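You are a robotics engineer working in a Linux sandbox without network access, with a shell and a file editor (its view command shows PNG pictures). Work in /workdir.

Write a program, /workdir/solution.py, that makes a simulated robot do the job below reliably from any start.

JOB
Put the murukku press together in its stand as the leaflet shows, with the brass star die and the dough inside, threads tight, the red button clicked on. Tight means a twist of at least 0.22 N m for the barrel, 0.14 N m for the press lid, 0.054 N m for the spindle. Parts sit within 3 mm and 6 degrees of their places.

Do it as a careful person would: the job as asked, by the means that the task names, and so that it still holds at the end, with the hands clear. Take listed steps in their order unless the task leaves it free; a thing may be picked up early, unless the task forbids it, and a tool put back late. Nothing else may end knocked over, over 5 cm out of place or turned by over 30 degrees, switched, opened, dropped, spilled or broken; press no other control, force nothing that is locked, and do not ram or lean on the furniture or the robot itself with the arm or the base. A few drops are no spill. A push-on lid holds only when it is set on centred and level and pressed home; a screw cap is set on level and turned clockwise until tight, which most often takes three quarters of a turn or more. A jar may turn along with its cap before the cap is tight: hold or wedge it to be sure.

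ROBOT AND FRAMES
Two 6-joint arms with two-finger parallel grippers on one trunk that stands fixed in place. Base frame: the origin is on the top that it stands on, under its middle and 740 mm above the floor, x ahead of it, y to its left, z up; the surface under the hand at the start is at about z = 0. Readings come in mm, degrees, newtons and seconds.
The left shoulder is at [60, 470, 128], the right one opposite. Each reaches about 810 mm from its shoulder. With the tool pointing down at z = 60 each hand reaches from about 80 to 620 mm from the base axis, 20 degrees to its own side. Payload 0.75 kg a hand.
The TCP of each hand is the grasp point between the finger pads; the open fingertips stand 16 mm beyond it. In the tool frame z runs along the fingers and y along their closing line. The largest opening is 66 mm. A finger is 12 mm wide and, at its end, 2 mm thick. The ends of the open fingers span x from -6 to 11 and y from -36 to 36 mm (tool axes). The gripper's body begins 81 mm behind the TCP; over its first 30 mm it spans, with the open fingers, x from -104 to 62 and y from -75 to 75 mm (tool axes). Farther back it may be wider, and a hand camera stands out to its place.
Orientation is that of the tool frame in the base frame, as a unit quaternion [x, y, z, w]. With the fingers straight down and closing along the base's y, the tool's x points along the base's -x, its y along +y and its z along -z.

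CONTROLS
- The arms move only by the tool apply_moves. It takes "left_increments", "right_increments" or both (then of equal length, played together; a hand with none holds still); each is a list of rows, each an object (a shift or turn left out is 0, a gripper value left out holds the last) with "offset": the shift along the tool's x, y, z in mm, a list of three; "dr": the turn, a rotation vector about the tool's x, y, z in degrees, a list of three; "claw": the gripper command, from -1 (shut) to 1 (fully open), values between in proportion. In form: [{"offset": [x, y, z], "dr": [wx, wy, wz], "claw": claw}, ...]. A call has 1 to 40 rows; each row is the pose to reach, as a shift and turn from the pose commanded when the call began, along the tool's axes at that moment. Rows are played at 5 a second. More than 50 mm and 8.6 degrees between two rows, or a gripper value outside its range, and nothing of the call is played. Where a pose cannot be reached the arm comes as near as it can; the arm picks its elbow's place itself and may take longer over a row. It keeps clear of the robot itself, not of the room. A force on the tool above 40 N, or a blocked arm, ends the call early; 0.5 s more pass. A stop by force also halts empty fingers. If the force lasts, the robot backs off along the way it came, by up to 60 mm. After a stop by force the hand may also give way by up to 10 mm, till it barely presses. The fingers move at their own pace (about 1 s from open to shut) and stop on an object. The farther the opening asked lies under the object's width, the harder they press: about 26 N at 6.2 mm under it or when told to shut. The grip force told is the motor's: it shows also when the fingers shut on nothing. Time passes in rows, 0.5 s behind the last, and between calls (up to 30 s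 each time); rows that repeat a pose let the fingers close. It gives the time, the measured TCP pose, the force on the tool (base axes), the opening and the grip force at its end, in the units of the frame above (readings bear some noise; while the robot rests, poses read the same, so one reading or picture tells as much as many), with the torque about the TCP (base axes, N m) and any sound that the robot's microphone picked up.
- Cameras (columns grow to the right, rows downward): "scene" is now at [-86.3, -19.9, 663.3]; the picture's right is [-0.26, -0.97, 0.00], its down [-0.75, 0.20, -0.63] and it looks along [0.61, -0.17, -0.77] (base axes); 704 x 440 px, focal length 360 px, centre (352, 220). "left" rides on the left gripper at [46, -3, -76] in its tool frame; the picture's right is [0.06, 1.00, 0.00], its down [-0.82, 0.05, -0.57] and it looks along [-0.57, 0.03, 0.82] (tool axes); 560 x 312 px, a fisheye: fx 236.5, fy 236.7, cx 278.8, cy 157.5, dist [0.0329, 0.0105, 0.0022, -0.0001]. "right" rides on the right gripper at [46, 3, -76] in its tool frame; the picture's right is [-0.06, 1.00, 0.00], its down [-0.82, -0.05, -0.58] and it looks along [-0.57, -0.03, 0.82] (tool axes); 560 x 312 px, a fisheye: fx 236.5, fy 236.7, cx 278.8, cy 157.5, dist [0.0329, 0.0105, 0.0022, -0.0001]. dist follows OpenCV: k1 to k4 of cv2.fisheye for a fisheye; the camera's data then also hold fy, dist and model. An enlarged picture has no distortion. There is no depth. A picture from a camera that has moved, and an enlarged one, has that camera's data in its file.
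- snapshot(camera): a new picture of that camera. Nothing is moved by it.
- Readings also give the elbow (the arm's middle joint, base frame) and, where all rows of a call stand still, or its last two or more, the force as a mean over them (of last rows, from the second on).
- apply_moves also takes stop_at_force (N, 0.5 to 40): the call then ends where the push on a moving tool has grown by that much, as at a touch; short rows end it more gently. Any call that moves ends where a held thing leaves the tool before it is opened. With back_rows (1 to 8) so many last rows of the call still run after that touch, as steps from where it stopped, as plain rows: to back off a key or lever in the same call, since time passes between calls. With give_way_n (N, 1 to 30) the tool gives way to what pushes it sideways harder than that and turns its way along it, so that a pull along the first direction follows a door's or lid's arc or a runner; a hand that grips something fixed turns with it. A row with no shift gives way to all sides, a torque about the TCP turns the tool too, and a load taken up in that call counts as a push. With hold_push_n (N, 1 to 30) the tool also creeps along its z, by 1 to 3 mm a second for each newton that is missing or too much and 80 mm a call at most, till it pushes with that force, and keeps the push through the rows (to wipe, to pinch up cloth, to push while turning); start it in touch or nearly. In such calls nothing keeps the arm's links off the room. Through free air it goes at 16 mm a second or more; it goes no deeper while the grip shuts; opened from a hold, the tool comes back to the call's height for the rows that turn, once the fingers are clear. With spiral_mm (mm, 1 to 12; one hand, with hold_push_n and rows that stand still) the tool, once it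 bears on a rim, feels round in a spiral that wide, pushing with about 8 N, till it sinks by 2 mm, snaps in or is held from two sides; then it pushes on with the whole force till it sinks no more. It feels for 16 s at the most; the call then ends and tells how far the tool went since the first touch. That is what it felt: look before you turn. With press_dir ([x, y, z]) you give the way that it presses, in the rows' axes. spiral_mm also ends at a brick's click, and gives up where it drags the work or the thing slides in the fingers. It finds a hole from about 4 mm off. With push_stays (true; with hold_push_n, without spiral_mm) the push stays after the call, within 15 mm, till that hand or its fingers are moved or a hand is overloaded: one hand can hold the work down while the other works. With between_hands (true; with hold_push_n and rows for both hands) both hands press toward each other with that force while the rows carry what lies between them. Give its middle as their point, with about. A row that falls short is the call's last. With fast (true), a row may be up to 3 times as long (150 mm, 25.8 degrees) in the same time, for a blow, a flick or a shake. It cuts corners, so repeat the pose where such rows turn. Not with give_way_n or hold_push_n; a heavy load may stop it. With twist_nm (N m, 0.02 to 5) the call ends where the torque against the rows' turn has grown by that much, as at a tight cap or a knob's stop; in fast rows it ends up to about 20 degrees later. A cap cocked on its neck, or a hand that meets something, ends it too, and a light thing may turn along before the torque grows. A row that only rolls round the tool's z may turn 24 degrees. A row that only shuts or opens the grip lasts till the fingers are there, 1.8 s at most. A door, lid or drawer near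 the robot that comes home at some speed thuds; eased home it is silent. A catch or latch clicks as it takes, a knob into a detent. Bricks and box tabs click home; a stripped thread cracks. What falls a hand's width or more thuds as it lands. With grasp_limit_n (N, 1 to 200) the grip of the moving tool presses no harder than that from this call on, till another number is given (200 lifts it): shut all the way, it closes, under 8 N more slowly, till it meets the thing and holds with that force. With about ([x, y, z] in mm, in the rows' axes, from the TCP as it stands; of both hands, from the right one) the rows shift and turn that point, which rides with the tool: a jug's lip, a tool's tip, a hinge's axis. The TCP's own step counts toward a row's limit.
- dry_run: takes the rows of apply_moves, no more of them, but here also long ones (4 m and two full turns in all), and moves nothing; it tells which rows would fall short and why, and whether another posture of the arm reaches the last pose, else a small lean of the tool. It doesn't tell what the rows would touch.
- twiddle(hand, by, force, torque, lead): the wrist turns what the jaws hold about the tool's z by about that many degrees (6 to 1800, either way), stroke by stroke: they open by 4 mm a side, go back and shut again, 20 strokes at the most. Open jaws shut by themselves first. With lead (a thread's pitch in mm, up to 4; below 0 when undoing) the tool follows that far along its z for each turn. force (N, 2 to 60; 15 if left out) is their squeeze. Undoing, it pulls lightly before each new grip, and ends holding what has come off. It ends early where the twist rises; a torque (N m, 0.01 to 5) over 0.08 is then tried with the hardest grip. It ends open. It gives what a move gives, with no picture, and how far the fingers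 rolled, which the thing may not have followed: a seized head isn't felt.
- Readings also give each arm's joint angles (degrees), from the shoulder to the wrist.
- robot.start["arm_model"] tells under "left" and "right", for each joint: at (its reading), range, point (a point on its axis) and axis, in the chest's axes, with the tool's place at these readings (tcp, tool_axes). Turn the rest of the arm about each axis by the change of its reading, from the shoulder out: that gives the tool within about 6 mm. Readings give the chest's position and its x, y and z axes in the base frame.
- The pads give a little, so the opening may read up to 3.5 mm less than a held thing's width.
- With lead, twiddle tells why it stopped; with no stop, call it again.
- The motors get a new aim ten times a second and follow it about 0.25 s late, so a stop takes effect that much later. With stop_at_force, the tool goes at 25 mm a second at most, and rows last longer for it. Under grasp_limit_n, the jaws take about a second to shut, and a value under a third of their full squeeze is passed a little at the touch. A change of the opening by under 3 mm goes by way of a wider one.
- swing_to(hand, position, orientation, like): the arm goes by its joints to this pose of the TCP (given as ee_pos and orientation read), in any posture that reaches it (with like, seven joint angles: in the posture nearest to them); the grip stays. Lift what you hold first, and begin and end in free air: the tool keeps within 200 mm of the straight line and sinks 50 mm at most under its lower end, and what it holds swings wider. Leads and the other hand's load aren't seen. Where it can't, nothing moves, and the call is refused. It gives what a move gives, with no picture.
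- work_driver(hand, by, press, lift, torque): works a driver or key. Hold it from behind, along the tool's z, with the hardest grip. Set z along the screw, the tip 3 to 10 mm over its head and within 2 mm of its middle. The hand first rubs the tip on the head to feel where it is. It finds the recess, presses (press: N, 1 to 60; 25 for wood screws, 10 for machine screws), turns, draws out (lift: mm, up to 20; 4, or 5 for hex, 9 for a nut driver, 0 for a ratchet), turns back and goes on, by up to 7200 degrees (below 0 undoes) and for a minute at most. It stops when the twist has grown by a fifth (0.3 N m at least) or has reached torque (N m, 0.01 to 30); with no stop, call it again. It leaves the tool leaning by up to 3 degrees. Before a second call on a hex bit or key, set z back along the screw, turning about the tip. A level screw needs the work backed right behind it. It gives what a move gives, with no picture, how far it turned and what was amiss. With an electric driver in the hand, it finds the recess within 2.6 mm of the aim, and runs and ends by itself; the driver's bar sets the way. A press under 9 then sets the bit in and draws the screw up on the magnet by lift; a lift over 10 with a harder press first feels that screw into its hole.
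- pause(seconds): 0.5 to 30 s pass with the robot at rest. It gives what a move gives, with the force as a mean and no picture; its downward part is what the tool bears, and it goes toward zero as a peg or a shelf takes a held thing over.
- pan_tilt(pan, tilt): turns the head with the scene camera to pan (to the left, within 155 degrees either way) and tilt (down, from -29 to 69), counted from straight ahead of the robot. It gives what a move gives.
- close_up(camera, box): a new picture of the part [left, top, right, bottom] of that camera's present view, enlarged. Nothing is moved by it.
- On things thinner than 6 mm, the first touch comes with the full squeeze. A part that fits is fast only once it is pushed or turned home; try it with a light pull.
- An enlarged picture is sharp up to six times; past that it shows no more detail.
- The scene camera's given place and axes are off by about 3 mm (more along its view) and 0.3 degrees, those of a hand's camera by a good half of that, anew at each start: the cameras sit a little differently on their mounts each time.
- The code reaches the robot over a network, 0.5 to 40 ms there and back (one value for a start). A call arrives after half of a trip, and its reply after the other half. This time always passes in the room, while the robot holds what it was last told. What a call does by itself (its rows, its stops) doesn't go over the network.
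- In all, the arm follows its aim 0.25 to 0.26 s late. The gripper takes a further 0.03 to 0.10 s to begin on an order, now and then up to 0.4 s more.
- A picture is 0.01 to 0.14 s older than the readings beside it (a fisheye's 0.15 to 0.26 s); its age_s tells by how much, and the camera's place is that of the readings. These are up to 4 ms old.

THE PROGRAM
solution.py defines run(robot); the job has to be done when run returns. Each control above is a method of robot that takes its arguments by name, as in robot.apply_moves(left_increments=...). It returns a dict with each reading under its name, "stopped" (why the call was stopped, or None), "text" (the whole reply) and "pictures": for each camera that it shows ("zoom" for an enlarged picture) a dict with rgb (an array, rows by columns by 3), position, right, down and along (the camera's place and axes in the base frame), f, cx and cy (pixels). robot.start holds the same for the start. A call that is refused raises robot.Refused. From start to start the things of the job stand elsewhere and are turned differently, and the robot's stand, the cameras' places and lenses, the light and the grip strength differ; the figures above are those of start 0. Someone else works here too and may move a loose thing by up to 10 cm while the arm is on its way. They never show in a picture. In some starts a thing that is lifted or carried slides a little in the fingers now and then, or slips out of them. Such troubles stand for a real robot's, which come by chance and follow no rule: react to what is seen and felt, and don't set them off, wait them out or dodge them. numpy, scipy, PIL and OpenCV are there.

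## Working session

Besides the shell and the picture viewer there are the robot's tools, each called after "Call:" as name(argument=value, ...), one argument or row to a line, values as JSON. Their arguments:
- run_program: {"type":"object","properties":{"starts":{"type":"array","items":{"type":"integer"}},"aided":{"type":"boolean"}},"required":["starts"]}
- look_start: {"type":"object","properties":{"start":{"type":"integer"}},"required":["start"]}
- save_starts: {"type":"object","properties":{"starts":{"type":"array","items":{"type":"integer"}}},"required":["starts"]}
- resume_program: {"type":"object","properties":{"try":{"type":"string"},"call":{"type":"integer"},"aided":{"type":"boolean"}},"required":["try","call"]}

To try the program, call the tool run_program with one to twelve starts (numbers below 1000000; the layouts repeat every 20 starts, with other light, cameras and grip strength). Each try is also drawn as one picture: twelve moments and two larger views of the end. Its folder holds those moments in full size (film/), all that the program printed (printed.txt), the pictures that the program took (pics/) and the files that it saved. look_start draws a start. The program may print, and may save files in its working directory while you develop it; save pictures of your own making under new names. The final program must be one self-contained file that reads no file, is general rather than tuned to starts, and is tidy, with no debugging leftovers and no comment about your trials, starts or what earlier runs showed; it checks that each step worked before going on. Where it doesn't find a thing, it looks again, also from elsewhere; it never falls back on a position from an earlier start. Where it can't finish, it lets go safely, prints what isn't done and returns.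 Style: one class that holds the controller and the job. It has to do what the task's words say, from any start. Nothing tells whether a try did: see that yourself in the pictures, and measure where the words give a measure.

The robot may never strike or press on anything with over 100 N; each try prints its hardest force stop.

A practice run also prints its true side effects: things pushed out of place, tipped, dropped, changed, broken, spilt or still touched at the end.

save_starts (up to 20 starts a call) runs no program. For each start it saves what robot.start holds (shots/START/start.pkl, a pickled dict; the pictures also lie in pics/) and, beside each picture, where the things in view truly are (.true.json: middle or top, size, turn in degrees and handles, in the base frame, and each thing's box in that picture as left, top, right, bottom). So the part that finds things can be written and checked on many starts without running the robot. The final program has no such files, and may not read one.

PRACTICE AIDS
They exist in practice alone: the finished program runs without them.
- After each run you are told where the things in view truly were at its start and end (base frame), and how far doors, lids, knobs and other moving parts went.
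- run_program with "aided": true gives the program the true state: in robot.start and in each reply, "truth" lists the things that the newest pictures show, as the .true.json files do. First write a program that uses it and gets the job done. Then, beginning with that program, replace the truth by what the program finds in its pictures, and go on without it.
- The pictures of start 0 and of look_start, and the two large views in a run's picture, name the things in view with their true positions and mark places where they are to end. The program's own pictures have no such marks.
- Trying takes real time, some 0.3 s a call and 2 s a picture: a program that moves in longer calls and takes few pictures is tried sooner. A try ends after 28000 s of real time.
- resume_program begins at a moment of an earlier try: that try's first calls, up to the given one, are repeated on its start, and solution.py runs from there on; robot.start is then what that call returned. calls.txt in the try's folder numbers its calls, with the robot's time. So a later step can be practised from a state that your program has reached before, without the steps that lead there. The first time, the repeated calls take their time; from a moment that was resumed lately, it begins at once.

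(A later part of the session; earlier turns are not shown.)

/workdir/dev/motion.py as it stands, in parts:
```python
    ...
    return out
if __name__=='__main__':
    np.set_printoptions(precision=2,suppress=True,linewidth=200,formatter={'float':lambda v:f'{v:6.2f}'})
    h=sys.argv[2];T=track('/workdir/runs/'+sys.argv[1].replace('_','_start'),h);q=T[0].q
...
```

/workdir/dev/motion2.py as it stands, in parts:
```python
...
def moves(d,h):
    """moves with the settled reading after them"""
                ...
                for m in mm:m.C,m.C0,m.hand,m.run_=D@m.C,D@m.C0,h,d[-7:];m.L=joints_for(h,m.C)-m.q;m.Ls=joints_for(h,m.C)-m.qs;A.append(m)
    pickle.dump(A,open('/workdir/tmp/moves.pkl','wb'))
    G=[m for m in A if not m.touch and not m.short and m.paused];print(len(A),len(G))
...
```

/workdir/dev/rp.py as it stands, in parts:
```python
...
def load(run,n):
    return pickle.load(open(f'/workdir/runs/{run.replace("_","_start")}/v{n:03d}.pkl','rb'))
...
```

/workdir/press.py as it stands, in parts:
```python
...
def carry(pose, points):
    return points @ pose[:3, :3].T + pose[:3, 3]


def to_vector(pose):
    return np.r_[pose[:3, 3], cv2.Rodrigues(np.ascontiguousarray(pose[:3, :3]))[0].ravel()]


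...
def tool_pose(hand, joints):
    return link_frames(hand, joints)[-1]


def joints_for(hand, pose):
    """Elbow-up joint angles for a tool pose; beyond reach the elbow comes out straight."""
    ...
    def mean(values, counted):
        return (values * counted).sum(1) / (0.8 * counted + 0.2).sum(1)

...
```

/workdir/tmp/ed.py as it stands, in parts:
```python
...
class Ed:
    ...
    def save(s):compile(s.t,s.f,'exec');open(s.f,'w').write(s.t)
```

```bash
cd /workdir; python3 dev/motion.py 025_80 left 1 200 | cut -c1-220 | head -120
```

```text
2 a24  seg0 lag [  1.47   0.44  -0.35  -1.25   0.13   1.46] dq [  0.00   0.00   0.00   0.00] slack0 [  0.20  -0.36  -0.02  -0.02] err [ -1.69  -0.71   0.78  -0.17]  
14 p    seg0 lag [  1.76   0.54  -0.69  -1.40   0.24   1.65] dq [ -0.28  -0.10   0.34  -0.11]  
15 p    seg0 lag [  1.76   0.54  -0.69  -1.40   0.24   1.65] dq [  0.00   0.00   0.00   0.00]  
17 p    seg0 lag [  1.76   0.54  -0.69  -1.40   0.24   1.65] dq [  0.00   0.00   0.00   0.00]  
19 a33  seg0 lag [  0.22   1.00  -1.15   0.73   0.29  -0.80] dq [ 64.88  52.86 -30.41 -17.18] slack0 [  0.26   0.01  -0.35   0.05] err [  0.04   0.69   0.69  -0.19]  
20 p    seg0 lag [  0.22   0.97  -1.07   0.73   0.25  -0.80] dq [  0.00   0.03  -0.08   0.04]  
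23 a2   seg0 lag [ -0.20   0.79   0.27   0.80  -0.29  -0.31] dq [ -0.39   1.87   1.34  -4.41] slack0 [  0.22   0.01  -0.35   0.07] err [ -0.02   0.88  -0.66   0.37]  
24 p    seg0 lag [ -0.13   0.82   0.18   0.66  -0.20  -0.24] dq [ -0.07  -0.02   0.09  -0.09]  
26 a3   seg0 lag [  0.47   0.94   0.12   0.77  -0.29   0.01] dq [  0.33   2.39   1.19  -3.32] slack0 [ -0.24  -0.18   0.60  -0.31] err [ -0.09   0.74  -0.19   0.29]  
27 p    seg0 lag [  0.48   0.87   0.17   0.74  -0.39   0.02] dq [ -0.01   0.07  -0.05   0.10]  
29 a1   seg0 lag [  0.53  -0.59   0.13   0.78  -0.35   0.33] dq [ -0.00   0.05   0.03  -0.19] slack0 [  0.31  -0.04   0.45  -0.27] err [ -0.10   0.80  -0.04   0.09]  
30 p    seg0 lag [  0.52  -0.57   0.12   0.78  -0.36   0.32] dq [  0.01  -0.02   0.01   0.01]  
32 a1   seg0 lag [  0.51  -0.55   0.10   0.70  -0.34   0.21] dq [  0.03  -0.51   0.02  -0.04] slack0 [  0.31  -0.95   0.37  -0.17] err [ -0.05   0.23   0.03   0.03]  
33 p    seg0 lag [  0.53  -0.47  -0.03   0.59  -0.16   0.30] dq [ -0.02  -0.08   0.13  -0.18]  
35 a1   seg0 lag [  0.44  -0.46  -0.53   0.66  -0.20  -0.29] dq [  0.13  -0.04  -0.33   0.41] slack0 [  0.29  -0.81   0.34  -0.13] err [  0.06   0.10  -0.18   0.29]  
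36 p    seg0 lag [  0.38  -0.44  -0.51   0.72  -0.01  -0.37] dq [  0.05  -0.01  -0.02  -0.19]  
37 p    seg0 lag [  0.42  -0.44  -0.47   0.59  -0.04  -0.27] dq [ -0.04  -0.01  -0.04   0.03]  
39 a1   seg0 lag [  0.32  -0.38  -0.43   0.74  -0.15  -0.45] dq [  0.10  -0.06  -0.04   0.11]  
40 a3   seg0 lag [  0.32  -0.56  -1.33   0.49   0.45   0.28] dq [ -0.04  -2.32  -2.26   5.17] slack0 [  0.20  -0.75  -0.17  -0.15] err [ -0.04   0.23   0.74  -0.35]  
41 a12  seg0 lag [ -0.10   0.61  -0.43   0.28  -0.09   0.44] dq [ -8.47  13.18 -26.72  12.06] slack0 [  0.23  -0.70  -0.35   0.12] err [ -0.07   0.41  -0.46   0.47]  
42 p    seg0 lag [ -0.10   0.59  -0.44   0.29  -0.06   0.35] dq [ -0.01   0.02   0.01  -0.03]  
45 a3   seg0 lag [ -0.06   0.62   0.13   0.26  -0.29   0.17] dq [ -0.00   0.55   2.49  -2.85] slack0 [ -0.19   0.29   0.35  -0.12] err [ -0.02   0.38  -0.58   0.23]  
46 a1   seg0 lag [  0.41  -0.71   0.15   0.45  -0.30  -0.14] dq [ -0.02  -0.06   0.33  -0.19] slack0 [ -0.17   0.32   0.60  -0.24] err [ -0.05   0.30  -0.25   0.11]  
47 a1   seg0 lag [  0.35  -0.79  -0.04   0.77  -0.00  -0.44] dq [  0.09  -0.07   0.32  -0.36] slack0 [  0.28  -0.85   0.48  -0.17] err [  0.04   0.23   0.07  -0.24]  
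48 a1   seg0 lag [ -0.18  -0.93  -0.65   0.46  -0.17  -0.13] dq [  0.00   0.03  -0.08   0.39] slack0 [  0.22  -0.81   0.28   0.12] err [  0.04   0.25  -0.01   0.16]  
49 a1   seg0 lag [ -0.19  -0.98  -0.61   0.43   0.00   0.14] dq [ -0.01  -0.08  -0.04  -0.42] slack0 [ -0.28  -0.83  -0.34  -0.04] err [  0.03   0.18  -0.05  -0.25]  
50 a1   seg0 lag [ -0.17  -0.85  -0.31   0.47   0.17   0.42] dq [ -0.02  -0.21   0.40   0.07] slack0 [ -0.27  -0.79  -0.30   0.12] err [  0.00  -0.04   0.35  -0.17]  
51 p    seg0 lag [ -0.17  -0.80  -0.39   0.47   0.19   0.43] dq [ -0.00  -0.06   0.08  -0.02]  
53 a3   seg0 lag [ -0.13   0.99  -0.28   0.49   0.08   0.14] dq [ -0.07   0.35   0.36  -0.74] slack0 [ -0.26  -0.66  -0.00   0.21] err [ -0.02  -0.42   0.21  -0.20] T  
54 a3   seg0 lag [ -0.05   0.91   0.23   0.37   0.14   0.25] dq [ -0.08   0.11  -0.11  -0.04] slack0 [ -0.24   1.12   0.14   0.08] err [ -0.08  -0.33  -0.30  -0.06] T  
55 p    seg0 lag [ -0.04   0.85   0.16   0.37   0.27   0.27] dq [ -0.01   0.06   0.07  -0.13]  
56 p    seg0 lag [  0.00   0.87   0.07   0.25   0.38   0.34] dq [ -0.04  -0.02   0.09  -0.10]  
58 a3   seg0 lag [ -0.00   0.78  -0.01   0.26   0.43   0.18] dq [  0.00   0.01   0.03  -0.05] slack0 [ -0.16   1.03   0.65   0.14] err [  0.00   0.01   0.03  -0.05] T  
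59 a1   seg0 lag [ -0.02   0.80  -0.16   0.39   0.26   0.18] dq [  0.02  -0.02   0.15   0.16]  
60 a4   seg0 lag [ -0.22  -0.97  -0.27   0.48  -0.27   0.03] dq [ -0.07  -3.46  -2.99   6.25] slack0 [ -0.17   0.94   0.57   0.18] err [  0.04   0.10  -0.70   0.40]  
61 p    seg0 lag [ -0.21  -0.94  -0.22   0.48  -0.35   0.04] dq [ -0.01  -0.03  -0.04   0.07]  
62 p    seg0 lag [ -0.23  -0.99  -0.08   0.48  -0.44   0.02] dq [  0.02   0.05  -0.15   0.09]  
65 a22  seg0 lag [ -0.01   1.20   0.17  -0.48  -0.29   0.75] dq [-21.87 -25.51  45.16 -19.52] slack0 [ -0.26  -0.70   0.35  -0.12] err [ -0.12  -0.69   0.32  -0.56]  
66 p    seg0 lag [  0.03   1.12   0.16  -0.55  -0.28   0.81] dq [ -0.04   0.09   0.02  -0.01]  
67 p    seg0 lag [  0.03   1.12   0.10  -0.55  -0.23   0.81] dq [ -0.01  -0.01   0.05  -0.05]  
70 a4   seg0 lag [ -0.03   1.03   0.27  -0.82  -0.16   1.04] dq [ -0.42   4.93   1.06  -5.17] slack0 [ -0.14   0.70   0.03   0.12] err [ -0.09   0.12   0.09  -0.27]  
71 p    seg0 lag [ -0.02   1.04   0.22  -0.81  -0.12   0.94] dq [ -0.02  -0.01   0.06  -0.04]  
73 a3   seg0 lag [ -0.07   0.78   0.29  -0.67  -0.32   0.73] dq [ -0.26   2.51   0.65  -2.83] slack0 [ -0.17   0.58   0.26   0.14] err [ -0.06   0.40  -0.00  -0.04]  
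74 p    seg0 lag [ -0.06   0.76   0.27  -0.67  -0.28   0.74] dq [ -0.01   0.01   0.02  -0.04]  
76 a1   seg0 lag [  0.50  -0.29  -0.69  -0.27   0.18   0.24] dq [  0.03  -0.34   0.02   0.32] slack0 [ -0.20   0.30   0.35  -0.08] err [ -0.08   0.05   0.27  -0.27]  
77 p    seg0 lag [  0.51  -0.28  -0.62  -0.52   0.21   0.29] dq [ -0.01  -0.02  -0.07  -0.04]  
78 p    seg0 lag [  0.53  -0.20  -0.68  -0.57   0.36   0.33] dq [ -0.02  -0.08   0.06  -0.15]  
80 a1   seg0 lag [  0.53  -0.15  -0.60  -0.58   0.23   0.34] dq [  0.01  -0.05  -0.08   0.13]  
81 a3   seg0 lag [  0.58  -0.21  -0.91  -0.30   0.38  -0.03] dq [  0.00  -3.33  -2.15   5.69] slack0 [  0.30  -0.72  -0.49   0.25] err [  0.00   0.08   0.46  -0.30]  
82 a21  seg0 lag [  0.19   0.91  -1.07   0.58   0.37  -0.66] dq [ 23.34  24.31 -44.63  19.45] slack0 [  0.26  -0.70  -0.35   0.12] err [  0.27   0.50  -0.09   0.15]  
83 p    seg0 lag [  0.19   0.86  -0.96   0.58   0.32  -0.66] dq [  0.00   0.05  -0.11   0.06]  
86 a3   seg0 lag [ -0.34   0.70   0.44   0.51  -0.29  -0.39] dq [  0.05   0.71   2.42  -3.70] slack0 [ -0.01   0.20  -0.26  -0.03] err [  0.30   0.64  -0.76   0.51]  
87 a1   seg0 lag [ -0.43  -0.48   0.39   0.31  -0.12  -0.07] dq [ -0.06  -0.19   0.53  -0.44] slack0 [ -0.41   0.06   0.60  -0.37] err [  0.23   0.42  -0.20   0.07]  
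88 a1   seg0 lag [ -0.54  -0.57   0.28   0.35   0.05   0.15] dq [ -0.01  -0.11   0.20  -0.20] slack0 [ -0.38  -0.91   0.45  -0.16] err [  0.22   0.30   0.01  -0.13]  
89 a1   seg0 lag [ -0.24  -0.74   0.33   0.25   0.05   0.30] dq [ -0.41   0.02  -0.06   0.24] slack0 [ -0.37  -0.85   0.34   0.01] err [ -0.19   0.33  -0.05   0.12]  
90 a1   seg0 lag [  0.30  -0.64  -0.14   0.16   0.20   0.22] dq [ -0.01  -0.26   0.50  -0.39] slack0 [ -0.07  -0.86   0.37   0.00] err [ -0.21   0.06   0.45  -0.28]  
91 a1   seg0 lag [  0.36  -0.72  -0.73   0.31   0.28   0.04] dq [  0.04   0.05  -0.12   0.18] slack0 [  0.36  -0.73  -0.10   0.14] err [ -0.17   0.11   0.34  -0.10]  
92 p    seg0 lag [  0.35  -0.63  -0.86   0.37   0.42   0.02] dq [  0.00  -0.09   0.13  -0.14]  
94 a1   seg0 lag [  0.39   1.16  -1.62   0.40   0.85  -0.29] dq [  0.03  -0.03  -0.19   0.63] slack0 [  0.34  -0.75  -0.52   0.17] err [ -0.12  -0.34   0.92  -0.47]  
95 a1   seg0 lag [  0.41   0.75  -1.01   0.14   0.38  -0.30] dq [  0.04   0.58  -1.29   0.71] slack0 [  0.32   0.87  -0.60   0.36] err [ -0.08   0.24  -0.37   0.24]  
96 p    seg0 lag [  0.41   0.74  -0.96   0.13   0.34  -0.20] dq [  0.00   0.02  -0.05   0.04]  
98 a1   seg0 lag [  0.38   0.76  -1.03   0.19   0.49  -0.24] dq [  0.02  -0.02   0.07  -0.15]  
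99 a4   seg0 lag [  0.35  -0.51  -1.19   0.46   0.38  -0.31] dq [  0.00  -3.21  -2.87   6.33] slack0 [  0.30   0.46   0.02  -0.12] err [ -0.01   0.19  -0.30   0.37]  
100 p    seg0 lag [  0.32  -0.43  -1.19   0.51   0.40  -0.35] dq [  0.03  -0.08  -0.00  -0.02]  
101 p    seg0 lag [  0.32  -0.48  -1.01   0.51   0.27  -0.35] dq [  0.00   0.04  -0.17   0.13]  
102 p    seg0 lag [  0.30  -0.37  -1.07   0.56   0.32  -0.22] dq [  0.02  -0.10   0.05  -0.05]  
103 p    seg0 lag [  0.28  -0.40  -0.94   0.56   0.22  -0.24] dq [  0.01   0.03  -0.13   0.10]  
106 a19  seg0 lag [ -0.07   0.15  -0.01   0.03   0.19  -0.02] dq [-12.47 -36.30  44.18  -9.41] slack0 [  0.26  -0.70  -0.05  -0.12] err [ -0.16  -0.67   0.05  -0.31]  
107 p    seg0 lag [ -0.06   0.17  -0.09   0.02   0.24  -0.00] dq [ -0.02  -0.03   0.07  -0.04]  
110 a3   seg0 lag [  0.73   1.24  -0.21  -0.22   0.20   0.62] dq [ -0.00   2.81   2.85  -5.14] slack0 [ -0.10  -0.03   0.30   0.12] err [ -0.41  -0.35   0.17  -0.19]  
111 p    seg0 lag [  0.77   1.02  -0.12  -0.07   0.04   0.56] dq [ -0.04   0.23  -0.09   0.16]  
112 p    seg0 lag [  0.74   1.01  -0.15  -0.07   0.08   0.54] dq [  0.02   0.01   0.03  -0.04]  
114 a5   seg0 lag [  0.35   1.14  -0.21   0.37   0.24  -0.01] dq [  0.51   2.95   2.71  -6.07] slack0 [  0.47   0.88   0.18   0.07] err [  0.20  -0.32   0.22  -0.33]  
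115 p    seg0 lag [  0.34   1.16  -0.29   0.37   0.31  -0.02] dq [  0.01  -0.01   0.08  -0.07]  
117 a1   seg0 lag [  0.32   0.96  -0.22   0.29   0.22  -0.10] dq [  0.02   0.20  -0.07   0.08]  
118 a3   seg0 lag [  0.28  -0.14  -1.29   0.12   0.07   0.11] dq [  0.02  -2.65  -3.55   6.63] slack0 [  0.06   0.70   0.13   0.12] err [  0.02  -0.29   0.59   0.13]  
119 a22  seg0 lag [  0.19   0.40  -0.88   0.58  -0.04   0.05] dq [ 12.35  34.64 -58.87  23.60] slack0 [  0.03  -0.41  -0.35  -0.01] err [  0.25   1.13  -1.88   1.14]  
120 p    seg0 lag [  0.19   0.37  -0.81   0.58  -0.08   0.04] dq [  0.01   0.03  -0.07   0.04]  
123 a3   seg0 lag [ -0.37   0.12   0.49   0.64  -0.57  -0.13] dq [ -0.47  -0.08   2.85  -2.45] slack0 [  0.01  -0.43   0.35  -0.12] err [  0.31  -0.02  -1.27   0.47]  
124 a1   seg0 lag [ -0.40   0.18  -0.58   0.45   0.30  -0.26] dq [ -0.09  -0.06   2.08  -1.10] slack0 [ -0.42  -0.68   0.60  -0.35] err [  0.20  -0.06   0.80  -0.63]  
125 a1   seg0 lag [ -0.41   1.07  -0.50   0.08   0.04  -0.12] dq [ -0.07   0.49  -0.84   0.71] slack0 [ -0.36  -0.62  -0.40   0.32] err [  0.11   0.44  -0.04   0.08]  
126 a1   seg0 lag [ -0.45  -0.34   0.19  -0.07  -0.20   0.14] dq [ -0.02  -0.00   0.02  -0.02] slack0 [ -0.32   0.26  -0.31   0.04] err [  0.09   0.44  -0.02   0.06]  
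127 a1   seg0 lag [ -0.35  -0.70   0.27   0.20  -0.35   0.07] dq [ -0.14   0.14  -0.05   0.12] slack0 [ -0.30  -0.92   0.36  -0.15] err [ -0.05   0.58  -0.07   0.18]  
128 a1   seg0 lag [  0.17  -0.89   0.07   0.46  -0.35   0.01] dq [ -0.00  -0.14   0.24  -0.09] slack0 [ -0.21  -0.95   0.39  -0.21] err [ -0.06   0.44   0.16   0.09]  
129 p    seg0 lag [  0.14  -0.89   0.13   0.51  -0.57  -0.02] dq [  0.03  -0.00  -0.06   0.22]  
130 p    seg0 lag [  0.14  -0.85   0.08   0.51  -0.56  -0.02] dq [  0.00  -0.04   0.05  -0.01]  
132 a1   seg0 lag [  0.11   0.55  -1.37   0.19   0.34  -0.26] dq [  0.35   1.16  -2.28   2.21] slack0 [  0.29  -0.92   0.19  -0.17] err [  0.01   0.23   0.86  -0.59]  
133 a1   seg0 lag [  0.11  -0.96  -1.05   0.19   0.04  -0.22] dq [ -0.02   0.15  -0.92   0.62] slack0 [  0.25   0.47  -0.60   0.37] err [ -0.01   0.32  -0.00   0.02]  
134 a1   seg0 lag [  0.11  -1.11  -0.85   0.20  -0.19  -0.03] dq [  0.01   0.00  -0.21   0.21] slack0 [  0.26  -0.86  -0.35   0.10] err [ -0.00   0.30  -0.20   0.23]  
135 p    seg0 lag [  0.11  -1.11  -0.78   0.20  -0.25  -0.03] dq [  0.00   0.01  -0.07   0.06]  
137 a3   seg0 lag [  0.23   0.37  -0.58   0.23  -0.25  -0.15] dq [  0.14   1.20  -1.18   0.40] slack0 [  0.26  -0.85  -0.15  -0.12] err [ -0.10   0.12  -0.53   0.31] T  
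138 a3   seg0 lag [  0.18   0.84  -0.07   0.33  -0.34  -0.20] dq [  0.05   0.11  -0.18   0.12] slack0 [  0.36   0.58   0.18  -0.19] err [  0.05  -0.33  -0.37   0.11] T  
139 p    seg0 lag [  0.18   0.84  -0.07   0.33  -0.34  -0.20] dq [  0.00   0.00   0.00   0.00]  
141 a3   seg0 lag [  0.17   0.75  -0.17   0.32  -0.34  -0.06] dq [  0.01   0.00  -0.01  -0.00] slack0 [  0.31   1.03   0.72  -0.29] err [  0.01   0.00  -0.01  -0.00] T  
142 a1   seg0 lag [  0.24   0.91  -0.54   0.17   0.08   0.01] dq [ -0.07  -0.16   0.37  -0.42]  
143 a4   seg0 lag [  0.23   0.52  -2.03   0.38   1.05  -0.11] dq [ -0.00   0.47  -8.69   8.33] slack0 [  0.30   0.95   0.61  -0.29] err [ -0.01   0.29   0.25  -0.43]  
144 p    seg0 lag [  0.23   0.52  -1.97   0.37   1.00   0.04] dq [  0.01  -0.00  -0.05   0.05]  
147 a5   seg0 lag [  0.12   0.30   0.37   0.33  -0.29  -0.34] dq [ -0.21  10.17 -19.54  12.92] slack0 [  0.26   0.41  -0.35   0.12] err [  0.10   1.78  -4.91   2.34]  
148 p    seg0 lag [  0.13   0.60  -0.38   0.44   0.37  -0.19] dq [ -0.00  -0.30   0.75  -0.66]  
149 p    seg0 lag [  0.13   0.69  -0.61   0.44   0.50  -0.19] dq [  0.00  -0.10   0.23  -0.13]  
152 a4   seg0 lag [ -0.19   0.40   0.22   0.39  -0.11   0.04] dq [ -0.26   2.76   3.08  -0.40] slack0 [  0.16  -0.70   0.35  -0.12] err [ -0.06   1.44  -0.31   0.35]  
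153 p    seg0 lag [ -0.18   0.42   0.19   0.39  -0.09   0.05] dq [ -0.01  -0.02   0.03  -0.01]  
155 a2   seg0 lag [  0.42  -1.70   1.80   0.29  -1.23  -0.04] dq [  0.03  -2.44   9.10  -6.40] slack0 [ -0.20  -0.72   0.50  -0.29] err [ -0.14   2.06  -1.62   1.24]  
156 a7   seg0 lag [  0.33  -0.78   0.03   0.40   0.03   0.48] dq [  0.09  -0.92   1.77  -1.26]  
157 p    seg0 lag [  0.33  -0.76   0.03   0.39   0.01   0.15] dq [  0.00  -0.02   0.00   0.02]  
159 a2   seg0 lag [  0.32  -0.71  -0.01   0.55   0.08   0.40] dq [ -0.01  -1.61   0.74  -0.60] slack0 [  0.26  -0.70   0.35  -0.12] err [ -0.00  -0.06   0.05  -0.09]  
160 p    seg0 lag [  0.27  -0.68  -0.08   0.66   0.11   0.37] dq [  0.06  -0.03   0.08  -0.02]  
162 a1   seg0 lag [  0.35  -0.64  -0.11   0.39  -0.09   0.31] dq [ -0.08  -0.04   0.03   0.20]  
163 a37  seg0 lag [  0.41  -0.67   0.58   0.41  -0.47  -0.41] dq [ -0.07   0.04  -0.69   0.37]  
164 a1   seg0 lag [  0.38  -0.51  -0.06   0.49  -0.23  -0.31] dq [  0.03  -0.16   0.64  -0.23]  
165 a13  seg0 lag [  0.34  -0.21  -0.63   0.36   0.35   0.70] dq [  0.04  -0.30   0.57  -0.59]  
166 p    seg0 lag [  0.34  -0.32  -0.39   0.35   0.22   0.37] dq [  0.00   0.11  -0.25   0.13]  
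168 a1   seg0 lag [  0.37   0.96  -0.04   0.45   0.00   0.38] dq [  0.02   0.08   0.40  -0.49] slack0 [  0.26  -0.64   0.30  -0.03] err [ -0.03   0.06  -0.30   0.14]  
169 a1   seg0 lag [  0.39  -0.50  -0.51   0.45   0.44   0.31] dq [ -0.00   0.07   0.61  -0.50] slack0 [  0.28   0.64   0.50  -0.19] err [ -0.04   0.11   0.34  -0.38]  
170 a1   seg0 lag [  0.38  -0.49  -0.88   0.52   0.02   0.22] dq [  0.03  -0.03  -0.37   0.76] slack0 [  0.28  -0.75   0.01   0.19] err [ -0.01   0.06  -0.00   0.36]  
171 a1   seg0 lag [  0.36  -0.67  -0.18   0.57  -0.26   0.01] dq [  0.03   0.15  -0.72  -0.01] slack0 [  0.27  -0.73  -0.35  -0.18] err [  0.01   0.20  -0.70   0.34]  
172 p    seg0 lag [  0.38  -0.64  -0.15   0.23  -0.25   0.06] dq [ -0.02  -0.02  -0.03  -0.01]  
173 p    seg0 lag [  0.38  -0.69  -0.02   0.23  -0.33   0.06] dq [  0.01   0.05  -0.13   0.08]  
175 a1   seg0 lag [  0.33  -0.70   0.05   0.36  -0.31   0.03] dq [  0.04   0.01  -0.07  -0.02]  
176 a37  seg0 lag [  0.23  -0.64  -0.06   0.60  -0.54  -0.69] dq [  0.10  -0.06   0.11   0.23]  
```

```bash
cd /workdir; cat > dev/motion3.py <<'E'
from motion import *
from scipy.optimize import minimize
np.set_printoptions(precision=2,suppress=True,linewidth=200,formatter={'float':lambda v:f'{v:6.2f}'})
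A=pickle.load(open('/workdir/tmp/moves.pkl','rb'))
def jac(h,q):
    P=tool_pose(h,q)
    return np.array([to_vector(tool_pose(h,q+0.01*e)@inv(P))/0.01 for e in np.eye(6)]).T   # spatial twist
def pj(h,q):
    p=carry(tool_pose(h,q),PINCH);return np.array([(carry(tool_pose(h,q+0.01*e),PINCH)-p)/0.01 for e in np.eye(6)]).T
seqs={}
for m in A:
    m.M=np.linalg.solve(jac(m.hand,m.goal),jac(m.hand,m.q0));m.P=pj(m.hand,m.goal);m.L0=joints_for(m.hand,m.C0)-m.q0
    m.dist=np.linalg.norm(carry(tool_pose(m.hand,m.goal),PINCH)-carry(tool_pose(m.hand,m.q0),PINCH))
    m.ok=not m.short and np.abs(m.L).max()<3.5 and np.abs(m.L0).max()<6 and min(m.q[2],m.q0[2])>20
    seqs.setdefault((m.run_,m.hand,m.seg),[]).append(m)
for s in seqs.values():
    s.sort(key=lambda m:m.n)
    for a,b in zip(s,s[1:]):b.prev=a
    s[0].prev=None
def sim(update,S=STICTION,calm=False):
    out=[]
    for seq in seqs.values():
        s=np.zeros(6)
        for m in seq:
            if m.prev is not None and calm:s=s-np.clip(m.q0-m.prev.q,-1,1)*(np.abs(m.q0-m.prev.q).max()<1.5)
            if not m.ok:s=np.clip(m.L,-S,S);continue
            tgt=np.where(m.dir!=0,m.dir*S,np.clip(s,-S-.25,S+.25))
            e=m.M@(m.L0-s)          # true command minus believed
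            lag=m.L-e
            if not m.touch:out.append((m,m.P@(tgt+e-m.Ls)))
            s=update(m,lag,tgt,S)
    return out
def old(m,lag,tgt,S):
    s=lag if m.touch else np.clip(lag,-S,S)
    if np.abs(m.goal-m.q0).max()<5:s=s+0.5*np.clip(lag-s,-.5,.5)
    return s
def report(tag,out):
    s=f'{tag:30s}'
    for lo,hi in((0,3),(3,10),(10,70),(70,2000)):
        v=np.array([np.linalg.norm(e) for m,e in out if lo<m.dist<=hi]);s+=f' | n{len(v)} {np.percentile(v,[50,90,99])}'
    print(s)
def gain(g,G,lim=.3):
    def f(m,lag,tgt,S):
        if m.touch:return old(m,lag,tgt,S)
        moved=(m.run>lim)&(np.sign(m.q-m.q0)==m.dir)|(m.run>3)
        k=np.where(moved,G if np.abs(m.goal-m.q0).max()>8 else g,0)
        return old(m,lag+k*(tgt-lag),tgt,S)
    return f
if __name__=='__main__':
    report('recorded',[(m,m.P@(m.qs-m.goal)) for m in A if m.ok and not m.touch])
    report('old',sim(old));report('old calm',sim(old,calm=True))
    report('oracle',sim(lambda m,lag,tgt,S:m.L,calm=True))
    for g,G in((.3,.3),(.5,.5),(.7,.7),(1,1),(.3,.7),(.5,1),(.7,.3),(.5,0)):report(f'gain {g} {G}',sim(gain(g,G),calm=True))
E
cd dev && python3 motion3.py
```

```text
(no output)
```

```bash
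cd /workdir; python3 dev/motion3.py; rm -f dev/log.txt dev/looks.txt
```

```text
recorded                       | n653 [  1.71   3.30   6.03] | n611 [  3.02   5.72  10.75] | n755 [  3.70   8.05  13.77] | n336 [  5.14  10.01  15.41]
old                            | n653 [  1.73   3.30   6.04] | n611 [  2.98   5.57   9.81] | n755 [  3.64   7.97  13.11] | n336 [  5.01   9.58  15.67]
old calm                       | n653 [  1.72   3.35   5.90] | n611 [  2.81   5.67  10.64] | n755 [  3.63   7.75  13.38] | n336 [  5.27  10.64  15.97]
oracle                         | n653 [  5.40  12.24  15.61] | n611 [  5.90  12.92  17.40] | n755 [  4.57  10.47  15.60] | n336 [  4.74  10.67  14.39]
gain 0.3 0.3                   | n653 [  1.66   3.18   5.42] | n611 [  2.49   5.05  10.15] | n755 [  3.01   6.47  12.21] | n336 [  5.28  10.59  15.95]
gain 0.5 0.5                   | n653 [  1.65   3.19   5.65] | n611 [  2.33   4.71   9.93] | n755 [  2.63   5.78  11.44] | n336 [  5.25  10.37  16.03]
gain 0.7 0.7                   | n653 [  1.68   3.39   5.83] | n611 [  2.28   4.88   9.78] | n755 [  2.49   5.63  11.23] | n336 [  5.15  10.14  15.96]
gain 1 1                       | n653 [  1.75   3.50   6.41] | n611 [  2.37   4.92   9.66] | n755 [  2.51   5.90  11.65] | n336 [  5.12  10.09  15.65]
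gain 0.3 0.7                   | n653 [  1.63   3.13   5.49] | n611 [  2.34   4.90  10.15] | n755 [  2.56   5.85  11.06] | n336 [  5.30  10.23  15.73]
gain 0.5 1                     | n653 [  1.66   3.21   5.67] | n611 [  2.32   4.66   9.69] | n755 [  2.49   5.45  10.74] | n336 [  5.23  10.09  15.65]
gain 0.7 0.3                   | n653 [  1.70   3.39   5.83] | n611 [  2.31   4.91   9.73] | n755 [  2.84   6.25  13.21] | n336 [  5.12  10.59  16.24]
gain 0.5 0                     | n653 [  1.72   3.27   5.65] | n611 [  2.46   5.09  10.10] | n755 [  3.24   7.02  13.86] | n336 [  5.21  10.28  15.77]
```

```bash
cd /workdir; cat > dev/motion4.py <<'E'
from motion3 import *
def simple(g,G,lim,far,w=.3):
    def f(m,lag,tgt,S):
        if m.touch:return lag
        k=np.where(m.run>lim,G if np.abs(m.goal-m.q0).max()>far else g,0)
        s=lag+k*(tgt-lag)
        return np.clip(s,-S-w,S+w)
    return f
def cost(out):
    v=np.array([np.linalg.norm(e) for m,e in out if m.dist<=70]);return np.mean(np.minimum(v,12)**1.5)
report('gain .5 1',sim(gain(.5,1),calm=True));print(cost(sim(gain(.5,1),calm=True)))
for calm in (0,1):
  for a in[(.5,1,.3,8),(.5,.9,.3,8),(.5,.9,.1,8),(.5,.9,.6,8),(.6,.6,.3,8),(.7,.7,.3,8),(.7,.7,.5,8),(.7,.7,.5,8,.1),(.7,.7,.5,8,.5)]:
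    o=sim(simple(*a),calm=calm);report(f'{a} {calm} {cost(o):.2f}',o)
for j in range(6):
    for f in(.75,1.25):
        S=STICTION.copy();S[j]*=f;print(j,f,round(cost(sim(simple(.5,.9,.3,8),S,True)),3))
# smooth weight by the way that each joint has gone
def smoothk(a,top,w=.3):
    def f(m,lag,tgt,S):
        if m.touch:return lag
        k=top*(1-np.exp(-m.run/a))
        return np.clip(lag+k*(tgt-lag),-S-w,S+w)
    return f
for a,top in((.3,.7),(.5,.8),(1,.9),(1,1),(2,1)):
    o=sim(smoothk(a,top),calm=True);report(f'smooth {a} {top} {cost(o):.2f}',o)
E
python3 dev/motion4.py
```

```text
gain .5 1                      | n653 [  1.66   3.21   5.67] | n611 [  2.32   4.66   9.69] | n755 [  2.49   5.45  10.74] | n336 [  5.23  10.09  15.65]
4.736854840052451
(0.5, 1, 0.3, 8) 0 5.73        | n653 [  2.01   3.90   6.28] | n611 [  2.78   5.43   9.50] | n755 [  2.65   6.38  11.34] | n336 [  5.10   9.85  14.95]
(0.5, 0.9, 0.3, 8) 0 5.64      | n653 [  1.99   3.94   6.36] | n611 [  2.76   5.41   9.71] | n755 [  2.59   6.20  11.18] | n336 [  5.03   9.53  14.59]
(0.5, 0.9, 0.1, 8) 0 4.99      | n653 [  1.61   3.23   5.74] | n611 [  2.39   4.78   9.70] | n755 [  2.51   6.13  11.18] | n336 [  5.06   9.72  14.62]
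(0.5, 0.9, 0.6, 8) 0 6.06      | n653 [  2.17   4.14   7.15] | n611 [  3.07   5.81   9.75] | n755 [  2.60   6.22  11.50] | n336 [  4.92   9.23  14.59]
(0.6, 0.6, 0.3, 8) 0 5.73      | n653 [  2.01   4.02   6.41] | n611 [  2.75   5.48   9.75] | n755 [  2.79   6.43  10.68] | n336 [  4.93   9.37  14.66]
(0.7, 0.7, 0.3, 8) 0 5.59      | n653 [  1.98   4.01   6.26] | n611 [  2.64   5.26   9.65] | n755 [  2.68   6.28  10.87] | n336 [  4.86   9.34  14.42]
(0.7, 0.7, 0.5, 8) 0 5.98      | n653 [  2.17   4.26   6.92] | n611 [  3.02   5.59   9.71] | n755 [  2.73   6.31  10.85] | n336 [  4.92   9.09  14.40]
(0.7, 0.7, 0.5, 8, 0.1) 0 5.13 | n653 [  1.69   3.32   5.85] | n611 [  2.44   4.91  10.29] | n755 [  2.65   6.07  10.64] | n336 [  4.87   9.36  15.08]
(0.7, 0.7, 0.5, 8, 0.5) 0 6.52 | n653 [  2.28   4.94   7.78] | n611 [  3.15   6.46   9.50] | n755 [  2.73   6.43  10.84] | n336 [  4.88   8.90  13.42]
(0.5, 1, 0.3, 8) 1 5.12        | n653 [  1.85   3.61   5.96] | n611 [  2.55   5.10   9.51] | n755 [  2.55   5.54  11.05] | n336 [  5.26  10.22  15.65]
(0.5, 0.9, 0.3, 8) 1 5.03      | n653 [  1.82   3.60   5.89] | n611 [  2.51   5.08   9.87] | n755 [  2.44   5.44  10.99] | n336 [  5.22   9.76  14.85]
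(0.5, 0.9, 0.1, 8) 1 4.62      | n653 [  1.58   3.06   5.70] | n611 [  2.23   4.75   9.74] | n755 [  2.44   5.38  10.89] | n336 [  5.18   9.77  14.85]
(0.5, 0.9, 0.6, 8) 1 5.42      | n653 [  2.01   3.75   6.32] | n611 [  2.76   5.55   9.75] | n755 [  2.46   5.45  11.35] | n336 [  5.17   9.53  14.85]
(0.6, 0.6, 0.3, 8) 1 5.15      | n653 [  1.89   3.70   5.71] | n611 [  2.52   5.19  10.48] | n755 [  2.65   5.65  10.58] | n336 [  5.20   9.39  14.60]
(0.7, 0.7, 0.3, 8) 1 5.02      | n653 [  1.91   3.64   5.53] | n611 [  2.40   4.97  10.28] | n755 [  2.55   5.47  10.88] | n336 [  5.14   9.32  14.51]
(0.7, 0.7, 0.5, 8) 1 5.35      | n653 [  2.01   3.96   6.68] | n611 [  2.70   5.39   9.91] | n755 [  2.57   5.43  10.94] | n336 [  5.11   9.08  14.50]
(0.7, 0.7, 0.5, 8, 0.1) 1 4.80 | n653 [  1.66   3.32   5.69] | n611 [  2.34   4.87  10.29] | n755 [  2.51   5.38  10.49] | n336 [  5.16   9.83  15.34]
(0.7, 0.7, 0.5, 8, 0.5) 1 5.80 | n653 [  2.05   4.41   7.31] | n611 [  2.87   6.14  10.00] | n755 [  2.56   5.72  10.96] | n336 [  5.05   8.89  14.42]
0 0.75 5.24
0 1.25 5.243
1 0.75 5.797
1 1.25 6.518
2 0.75 5.526
2 1.25 4.953
3 0.75 5.019
3 1.25 5.048
4 0.75 4.977
4 1.25 5.091
5 0.75 5.028
5 1.25 5.028
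smooth 0.3 0.7 4.64            | n653 [  1.60   3.22   5.67] | n611 [  2.27   4.79  10.12] | n755 [  2.50   5.31  10.44] | n336 [  5.04   9.06  14.53]
smooth 0.5 0.8 4.72            | n653 [  1.66   3.31   5.73] | n611 [  2.36   4.86   9.94] | n755 [  2.47   5.41  10.59] | n336 [  5.00   9.08  14.85]
smooth 1 0.9 5.01              | n653 [  1.78   3.52   6.10] | n611 [  2.59   5.20   9.98] | n755 [  2.46   5.45  11.02] | n336 [  4.98   9.14  14.85]
smooth 1 1 5.08                | n653 [  1.77   3.54   5.89] | n611 [  2.56   5.22   9.65] | n755 [  2.52   5.63  10.95] | n336 [  4.95   9.36  14.88]
smooth 2 1 5.40                | n653 [  1.86   3.73   6.34] | n611 [  2.80   5.49  10.27] | n755 [  2.58   5.66  11.26] | n336 [  4.91   9.43  14.85]
```

```bash
cd /workdir; cat > dev/motion5.py <<'E'
from motion3 import *
def new(m,lag,tgt,S):
    if m.touch:return lag
    return np.clip(lag+(.9 if np.abs(m.goal-m.q0).max()>8 else .5)*(tgt-lag),-S-.25,S+.25)
S=STICTION*[1,1,1.15,1,1,1]
o=sim(new,S,True);report('new',o)
big=sorted([(np.linalg.norm(e),m,e) for m,e in o if m.dist<70],key=lambda a:-a[0])[:45]
for d,m,e in big:
    p=m.prev
    print(m.run_,m.hand[0],m.n,f'd{m.dist:3.0f} r{m.rows}',e,m.held,'q3 %.0f'%m.q[2],'prev',p and (p.n,round(p.dist),'T'*p.touch,p.ok),'dq',(m.goal-m.q0)[[0,1,2,4]],'L0',m.L0[[0,1,2,4]],'L',m.Ls[[0,1,2,4]])
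E
python3 dev/motion5.py | cut -c1-250
```

```text
new                            | n653 [  1.48   3.14   5.96] | n611 [  2.22   4.67   9.26] | n755 [  2.26   5.07  10.64] | n336 [  5.17   9.55  15.34]
start48 l 560 d 30 r4 [  4.47  -3.76 -23.70] None q3 20 prev (555, 286, '', np.False_) dq [ -0.44   2.08   1.65   1.04] L0 [  0.41  -1.53   0.76  -1.08] L [  0.02  -2.46   0.40  -0.51]
start54 r 627 d  7 r3 [ -2.89  -2.63  15.55] None q3 23 prev (618, 6, '', np.True_) dq [  0.16  -1.10   0.88  -0.19] L0 [  0.02  -1.44   0.52  -0.40] L [  0.41  -1.13   0.97  -1.04]
start60 l 356 d 16 r2 [ -4.75  -2.79 -13.45] None q3 23 prev (351, 283, '', np.False_) dq [ -0.20   0.12   2.95  -1.33] L0 [ -0.39  -0.13  -0.76  -0.11] L [ -0.83  -0.05  -0.89  -0.11]
start38 l 759 d 35 r3 [ -2.43   3.65 -13.48] button q3 41 prev (754, 4, '', np.True_) dq [  0.00  -1.16  -4.47   5.28] L0 [ -0.35  -0.73  -0.10  -0.55] L [ -0.41  -1.00  -2.01   0.36]
start80 l 123 d 22 r3 [ -0.45  -1.43  13.10] barrel q3 50 prev (119, 197, '', np.True_) dq [ -0.79  -0.06   4.12  -2.92] L0 [  0.13   0.05  -0.45  -0.28] L [ -0.43  -0.19   0.81  -0.76]
start54 r 649 d  8 r1 [  0.58   0.07 -12.86] None q3 25 prev (648, 4, '', np.True_) dq [ -0.04   0.11  -1.72   1.37] L0 [ -0.23  -1.87   1.66  -0.94] L [ -0.20  -0.44  -1.10   0.47]
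start46 l 392 d 26 r3 [  1.05  -0.28 -12.43] None q3 22 prev (387, 18, '', np.False_) dq [  0.08   1.51   2.26  -0.37] L0 [ -0.28  -0.10   0.27  -0.33] L [  0.35  -0.57   1.23  -1.04]
start49 l 347 d 35 r3 [ -0.15   0.66 -11.11] lid q3 51 prev (342, 18, '', np.True_) dq [  0.00  -1.77  -3.46   5.22] L0 [  0.06   0.38  -0.22  -0.11] L [ -0.03  -2.06  -0.20  -0.55]
start54 r 366 d 21 r3 [  0.23   1.58  10.61] piston q3 51 prev (362, 374, '', np.True_) dq [ -0.49  -0.35   4.14  -3.09] L0 [ -0.27   0.68  -1.70   0.28] L [ -0.28  -0.13   0.08  -0.32]
start42 l 569 d 35 r3 [  0.78   0.92 -10.58] spindle q3 43 prev (564, 38, '', np.True_) dq [  0.00  -1.30  -4.22   5.52] L0 [ -0.30   0.51   0.09  -0.64] L [ -0.29  -1.29  -0.95   0.22]
start80 r 584 d 45 r4 [ -0.47  -0.08 -10.63] None q3 26 prev (582, 0, 'T', np.True_) dq [  0.87  -0.63  -7.23   7.88] L0 [ -0.06   0.89   0.79  -0.17] L [ -0.04   0.58  -1.61   0.33]
start52 l 318 d 35 r3 [ -0.53   1.86 -10.08] piston q3 48 prev (312, 5, '', np.True_) dq [  0.00  -1.89  -3.16   5.03] L0 [ -0.23  -0.96   0.22  -0.80] L [ -0.21  -1.55  -0.66  -0.16]
start54 r 244 d  7 r3 [  1.29  -1.95   9.99] None q3 37 prev (229, 6, '', np.True_) dq [ -0.23  -1.82   2.24  -1.66] L0 [  0.15  -0.77   0.35  -0.39] L [ -0.25  -0.76   0.42  -0.22]
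start80 r 293 d  3 r1 [  0.41   0.52  -9.93] dough q3 54 prev (292, 18, '', np.True_) dq [ -0.01  -0.98   2.05  -1.39] L0 [  0.07  -1.29   1.05  -1.24] L [  0.09  -1.86   0.44  -0.80]
start38 l 529 d 35 r3 [ -0.72   0.65  -9.88] spindle q3 39 prev (525, 3, '', np.True_) dq [  0.00  -1.13  -4.53   5.65] L0 [ -0.33  -1.34   0.88  -0.90] L [ -0.36  -2.05   0.25  -0.90]
start49 l 319 d 67 r3 [ -0.67   2.06  -9.68] lid q3 41 prev (318, 35, '', np.True_) dq [ -2.29  -7.69   3.18   4.64] L0 [ -0.13  -1.52  -0.09  -0.59] L [ -0.51  -1.43  -0.76   0.30]
start48 l 599 d  4 r1 [ -0.80   2.83   9.47] None q3 21 prev (598, 10, '', np.True_) dq [  0.29  -0.37   0.93  -0.38] L0 [  0.48  -2.58   0.29  -0.23] L [  0.65  -2.45   2.33  -1.82]
start54 r 611 d  4 r1 [  1.83   1.81  -9.44] None q3 22 prev (610, 6, '', np.True_) dq [ -0.39   0.42  -0.90   0.39] L0 [ -0.19  -1.20   1.90  -1.58] L [ -0.14  -1.62   0.57  -0.39]
start60 l 490 d 22 r3 [ -4.36  -2.55  -8.28] None q3 22 prev (486, 29, '', np.False_) dq [  0.15   1.69   0.93   1.15] L0 [ -0.86   0.93  -1.73   0.57] L [ -0.91   0.50  -1.61   0.49]
start42 l 115 d 23 r3 [  0.62  -1.08   9.40] barrel q3 70 prev (111, 285, '', np.True_) dq [ -0.11  -0.05   4.56  -4.63] L0 [  0.35   0.11  -0.47  -0.32] L [ -0.34  -0.52   0.94  -0.97]
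start44 l 116 d 21 r3 [  2.17   0.27   9.01] barrel q3 70 prev (112, 335, '', np.True_) dq [ -0.16  -0.14   4.35  -4.73] L0 [ -0.05   0.29  -1.13   0.14] L [ -0.35  -0.38   0.25  -0.39]
start54 r 641 d  8 r3 [ -1.08   2.40  -8.88] None q3 21 prev (630, 3, '', np.True_) dq [  0.19   1.87  -2.31   2.19] L0 [  0.08  -2.14   2.82  -1.59] L [  0.31  -1.52   1.75  -1.05]
start60 l 526 d  3 r1 [ -0.78   0.64  -9.18] None q3 23 prev (525, 4, '', np.True_) dq [  0.23   0.07   0.22   0.05] L0 [ -0.77  -0.49  -0.11  -0.13] L [ -0.84   0.38  -1.02  -0.02]
start48 l 600 d 11 r2 [  1.29  -1.29  -8.92] None q3 24 prev (599, 4, '', np.True_) dq [  0.31  -0.07   2.18  -1.67] L0 [  0.65  -2.45   2.33  -1.82] L [  0.66  -2.87   0.97  -0.72]
start48 r 524 d  5 r1 [ -2.11   2.63   8.44] spindle q3 36 prev (523, 16, '', np.True_) dq [ -0.39  -1.44   2.23  -0.76] L0 [ -0.40   0.02  -0.16  -0.37] L [ -0.64  -0.97   1.13  -0.39]
start60 l 139 d 45 r4 [  2.14   0.12   8.82] None q3 42 prev (137, 0, 'T', np.True_) dq [  0.04  -0.95  -6.83   7.79] L0 [  0.05   0.20  -0.02  -0.14] L [  0.25  -1.30   0.63  -0.77]
start80 r 665 d 24 r3 [ -5.82   1.06   6.84] None q3 140 prev (662, 35, '', np.True_) dq [ -4.15   3.01   1.06  -5.70] L0 [ -0.22   0.06  -0.40  -0.51] L [ -1.67   1.46   0.55  -2.02]
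start60 l 359 d 10 r2 [  0.81   0.06   8.85] None q3 26 prev (356, 16, '', np.True_) dq [ -0.02  -0.87   3.74  -2.26] L0 [ -0.83  -0.05  -0.89  -0.11] L [ -0.78  -0.61   0.65  -0.77]
start52 r 358 d 35 r3 [ -1.72  -0.76  -8.44] lid q3 88 prev (354, 2, '', np.True_) dq [ -0.00  -2.96  -2.40   4.95] L0 [ -0.11  -0.17   0.09  -0.18] L [ -0.09  -1.17  -0.49  -0.48]
start60 l 538 d  5 r1 [ -0.88  -1.53  -8.46] None q3 23 prev (537, 7, '', np.True_) dq [  0.34   0.06   0.53  -0.47] L0 [ -1.46  -0.75   0.90  -0.85] L [ -0.97  -0.27   0.54  -0.69]
start52 r 348 d 19 r3 [ -0.45   5.47   6.63] None q3 90 prev (345, 27, '', np.True_) dq [ -0.86   2.75  -1.81  -2.26] L0 [ -0.46   0.68  -0.89  -0.15] L [ -0.95   1.03  -0.04  -0.83]
start42 l 531 d 35 r3 [  0.62   0.21  -8.56] spindle q3 44 prev (526, 34, '', np.True_) dq [  0.00  -1.37  -4.11   5.48] L0 [ -0.40   0.42   0.26  -0.78] L [ -0.36  -1.37  -0.53   0.03]
start80 r 448 d  2 r1 [ -0.06  -0.08  -8.41] lid q3 43 prev (447, 4, '', np.True_) dq [  0.08   0.03   0.15  -0.46] L0 [  0.18  -2.04   0.35  -1.25] L [  0.18  -0.44  -0.87   0.30]
start46 l 562 d 11 r2 [  1.34   0.40  -8.21] None q3 23 prev (558, 7, '', np.False_) dq [  0.04   0.50  -3.18   1.87] L0 [ -0.34  -1.42  -0.40   0.43] L [  0.24  -0.74  -0.70   0.40]
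start54 r 164 d 35 r3 [ -0.30  -2.91  -7.71] barrel q3 73 prev (160, 3, '', np.True_) dq [  0.00  -1.28  -4.70   5.98] L0 [ -0.43  -0.55   0.58  -0.27] L [ -0.40  -0.82  -1.13   0.22]
start52 l 493 d 35 r3 [  0.38   0.48  -8.19] spindle q3 43 prev (489, 33, '', np.True_) dq [  0.00  -1.37  -4.10   5.47] L0 [  0.30   0.21  -0.07  -0.95] L [  0.29  -1.68  -0.40  -0.61]
start54 r 455 d 10 r3 [  0.70   1.82  -7.95] None q3 30 prev (444, 4, '', np.True_) dq [  0.14  -0.63   3.06  -2.05] L0 [ -0.06  -0.75   1.35  -1.15] L [  0.27  -1.65   1.79  -1.04]
start54 r 489 d  3 r1 [  0.61  -0.58   8.13] None q3 30 prev (488, 3, '', np.True_) dq [ -0.08  -0.14  -0.07   0.54] L0 [ -0.30  -1.35   0.52  -0.23] L [ -0.16  -0.92   0.47  -0.77]
start54 r 187 d 45 r4 [  0.27  -0.97   7.88] None q3 50 prev (185, 0, 'T', np.True_) dq [ -0.09  -1.49  -5.89   7.38] L0 [  0.24   0.35   0.40  -0.26] L [ -0.15  -0.55  -0.38  -0.19]
start48 l 180 d 45 r4 [  0.67  -2.61   7.38] None q3 47 prev (178, 0, 'T', np.True_) dq [  0.07  -1.48  -5.91   7.39] L0 [  0.29   0.33  -0.40  -0.33] L [  0.27  -1.49   0.01  -0.55]
start44 l 453 d 35 r3 [ -1.64   0.29  -7.65] spindle q3 42 prev (448, 3, '', np.True_) dq [  0.00  -1.27  -4.28   5.56] L0 [  0.04  -1.20  -0.13  -0.37] L [  0.04  -1.76  -0.60  -0.23]
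start80 l 155 d 11 r2 [  1.16   0.72  -7.69] None q3 32 prev (152, 29, '', np.False_) dq [  0.17  -4.50  10.72  -7.64] L0 [ -0.26  -0.23   1.21  -0.63] L [  0.34  -2.11   2.34  -1.53]
start46 l 468 d 47 r5 [  0.47  -0.54  -7.76] None q3 22 prev None dq [  0.02   0.19  -9.55   5.45] L0 [  0.03  -1.25   1.06  -0.90] L [  0.20  -1.91   1.79  -1.27]
start44 l 415 d 35 r3 [ -1.26  -0.32  -7.62] spindle q3 40 prev (411, 33, '', np.True_) dq [  0.00  -1.21  -4.40   5.60] L0 [  0.12   0.16  -0.20  -0.43] L [  0.04  -1.67  -0.59  -0.23]
start52 r 765 d  2 r1 [ -1.08   0.86   7.60] button q3 43 prev (764, 5, '', np.True_) dq [ -0.15  -0.07  -0.07  -0.03] L0 [ -0.72   0.52  -0.28  -0.05] L [ -0.73  -0.95   0.45  -0.91]
```

```bash
cd /workdir; grep -n "star die" runs/025_start53/looks.txt | head -4; python3 - <<'E'
from PIL import Image
im=Image.open('/workdir/runs/025_start53/v001s.jpg');print(im.size);im.resize((1584,660)).save('/workdir/tmp/a.png')
E
```

```text
15:v13 c67 l star die dH [ 4.2 -0.9 -2.1] 0.3d star die:1.00/449 rest 0.92 [374.4 277.7 21.8] tilt -0.1,0.2 yaw 0 T[375.0, 280.0] z[24.0, 27.0] y-90 t0 calm1:0.1
16:v14 c71 l star die dH [ 0.  -0.  -0.4] 0.2d star die:1.00/357 rest 0.00 [374.4 277.7 21.8] tilt -0.1,0.2 yaw 0 T[375.0, 280.0] z[24.0, 27.0] y-90 t0 calm2:1.1
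17:v15 c74 l star die dH [ 0.3 -0.7 -0.5] 0.4d star die:1.00/356 rest 0.00 [374.4 277.7 21.8] tilt -0.1,0.2 yaw 0 T[375.0, 280.0] z[24.0, 27.0] y-90 t0 calm1:0.3
18:v16 c77 l star die dH [ 0.1  0.2 -0.4] 0.1d star die:1.00/356 rest 0.00 [374.4 277.7 21.8] tilt -0.1,0.2 yaw 0 T[375.0, 280.0] z[24.0, 27.0] y-90 t0 calm1:0.5
(2112, 880)
```

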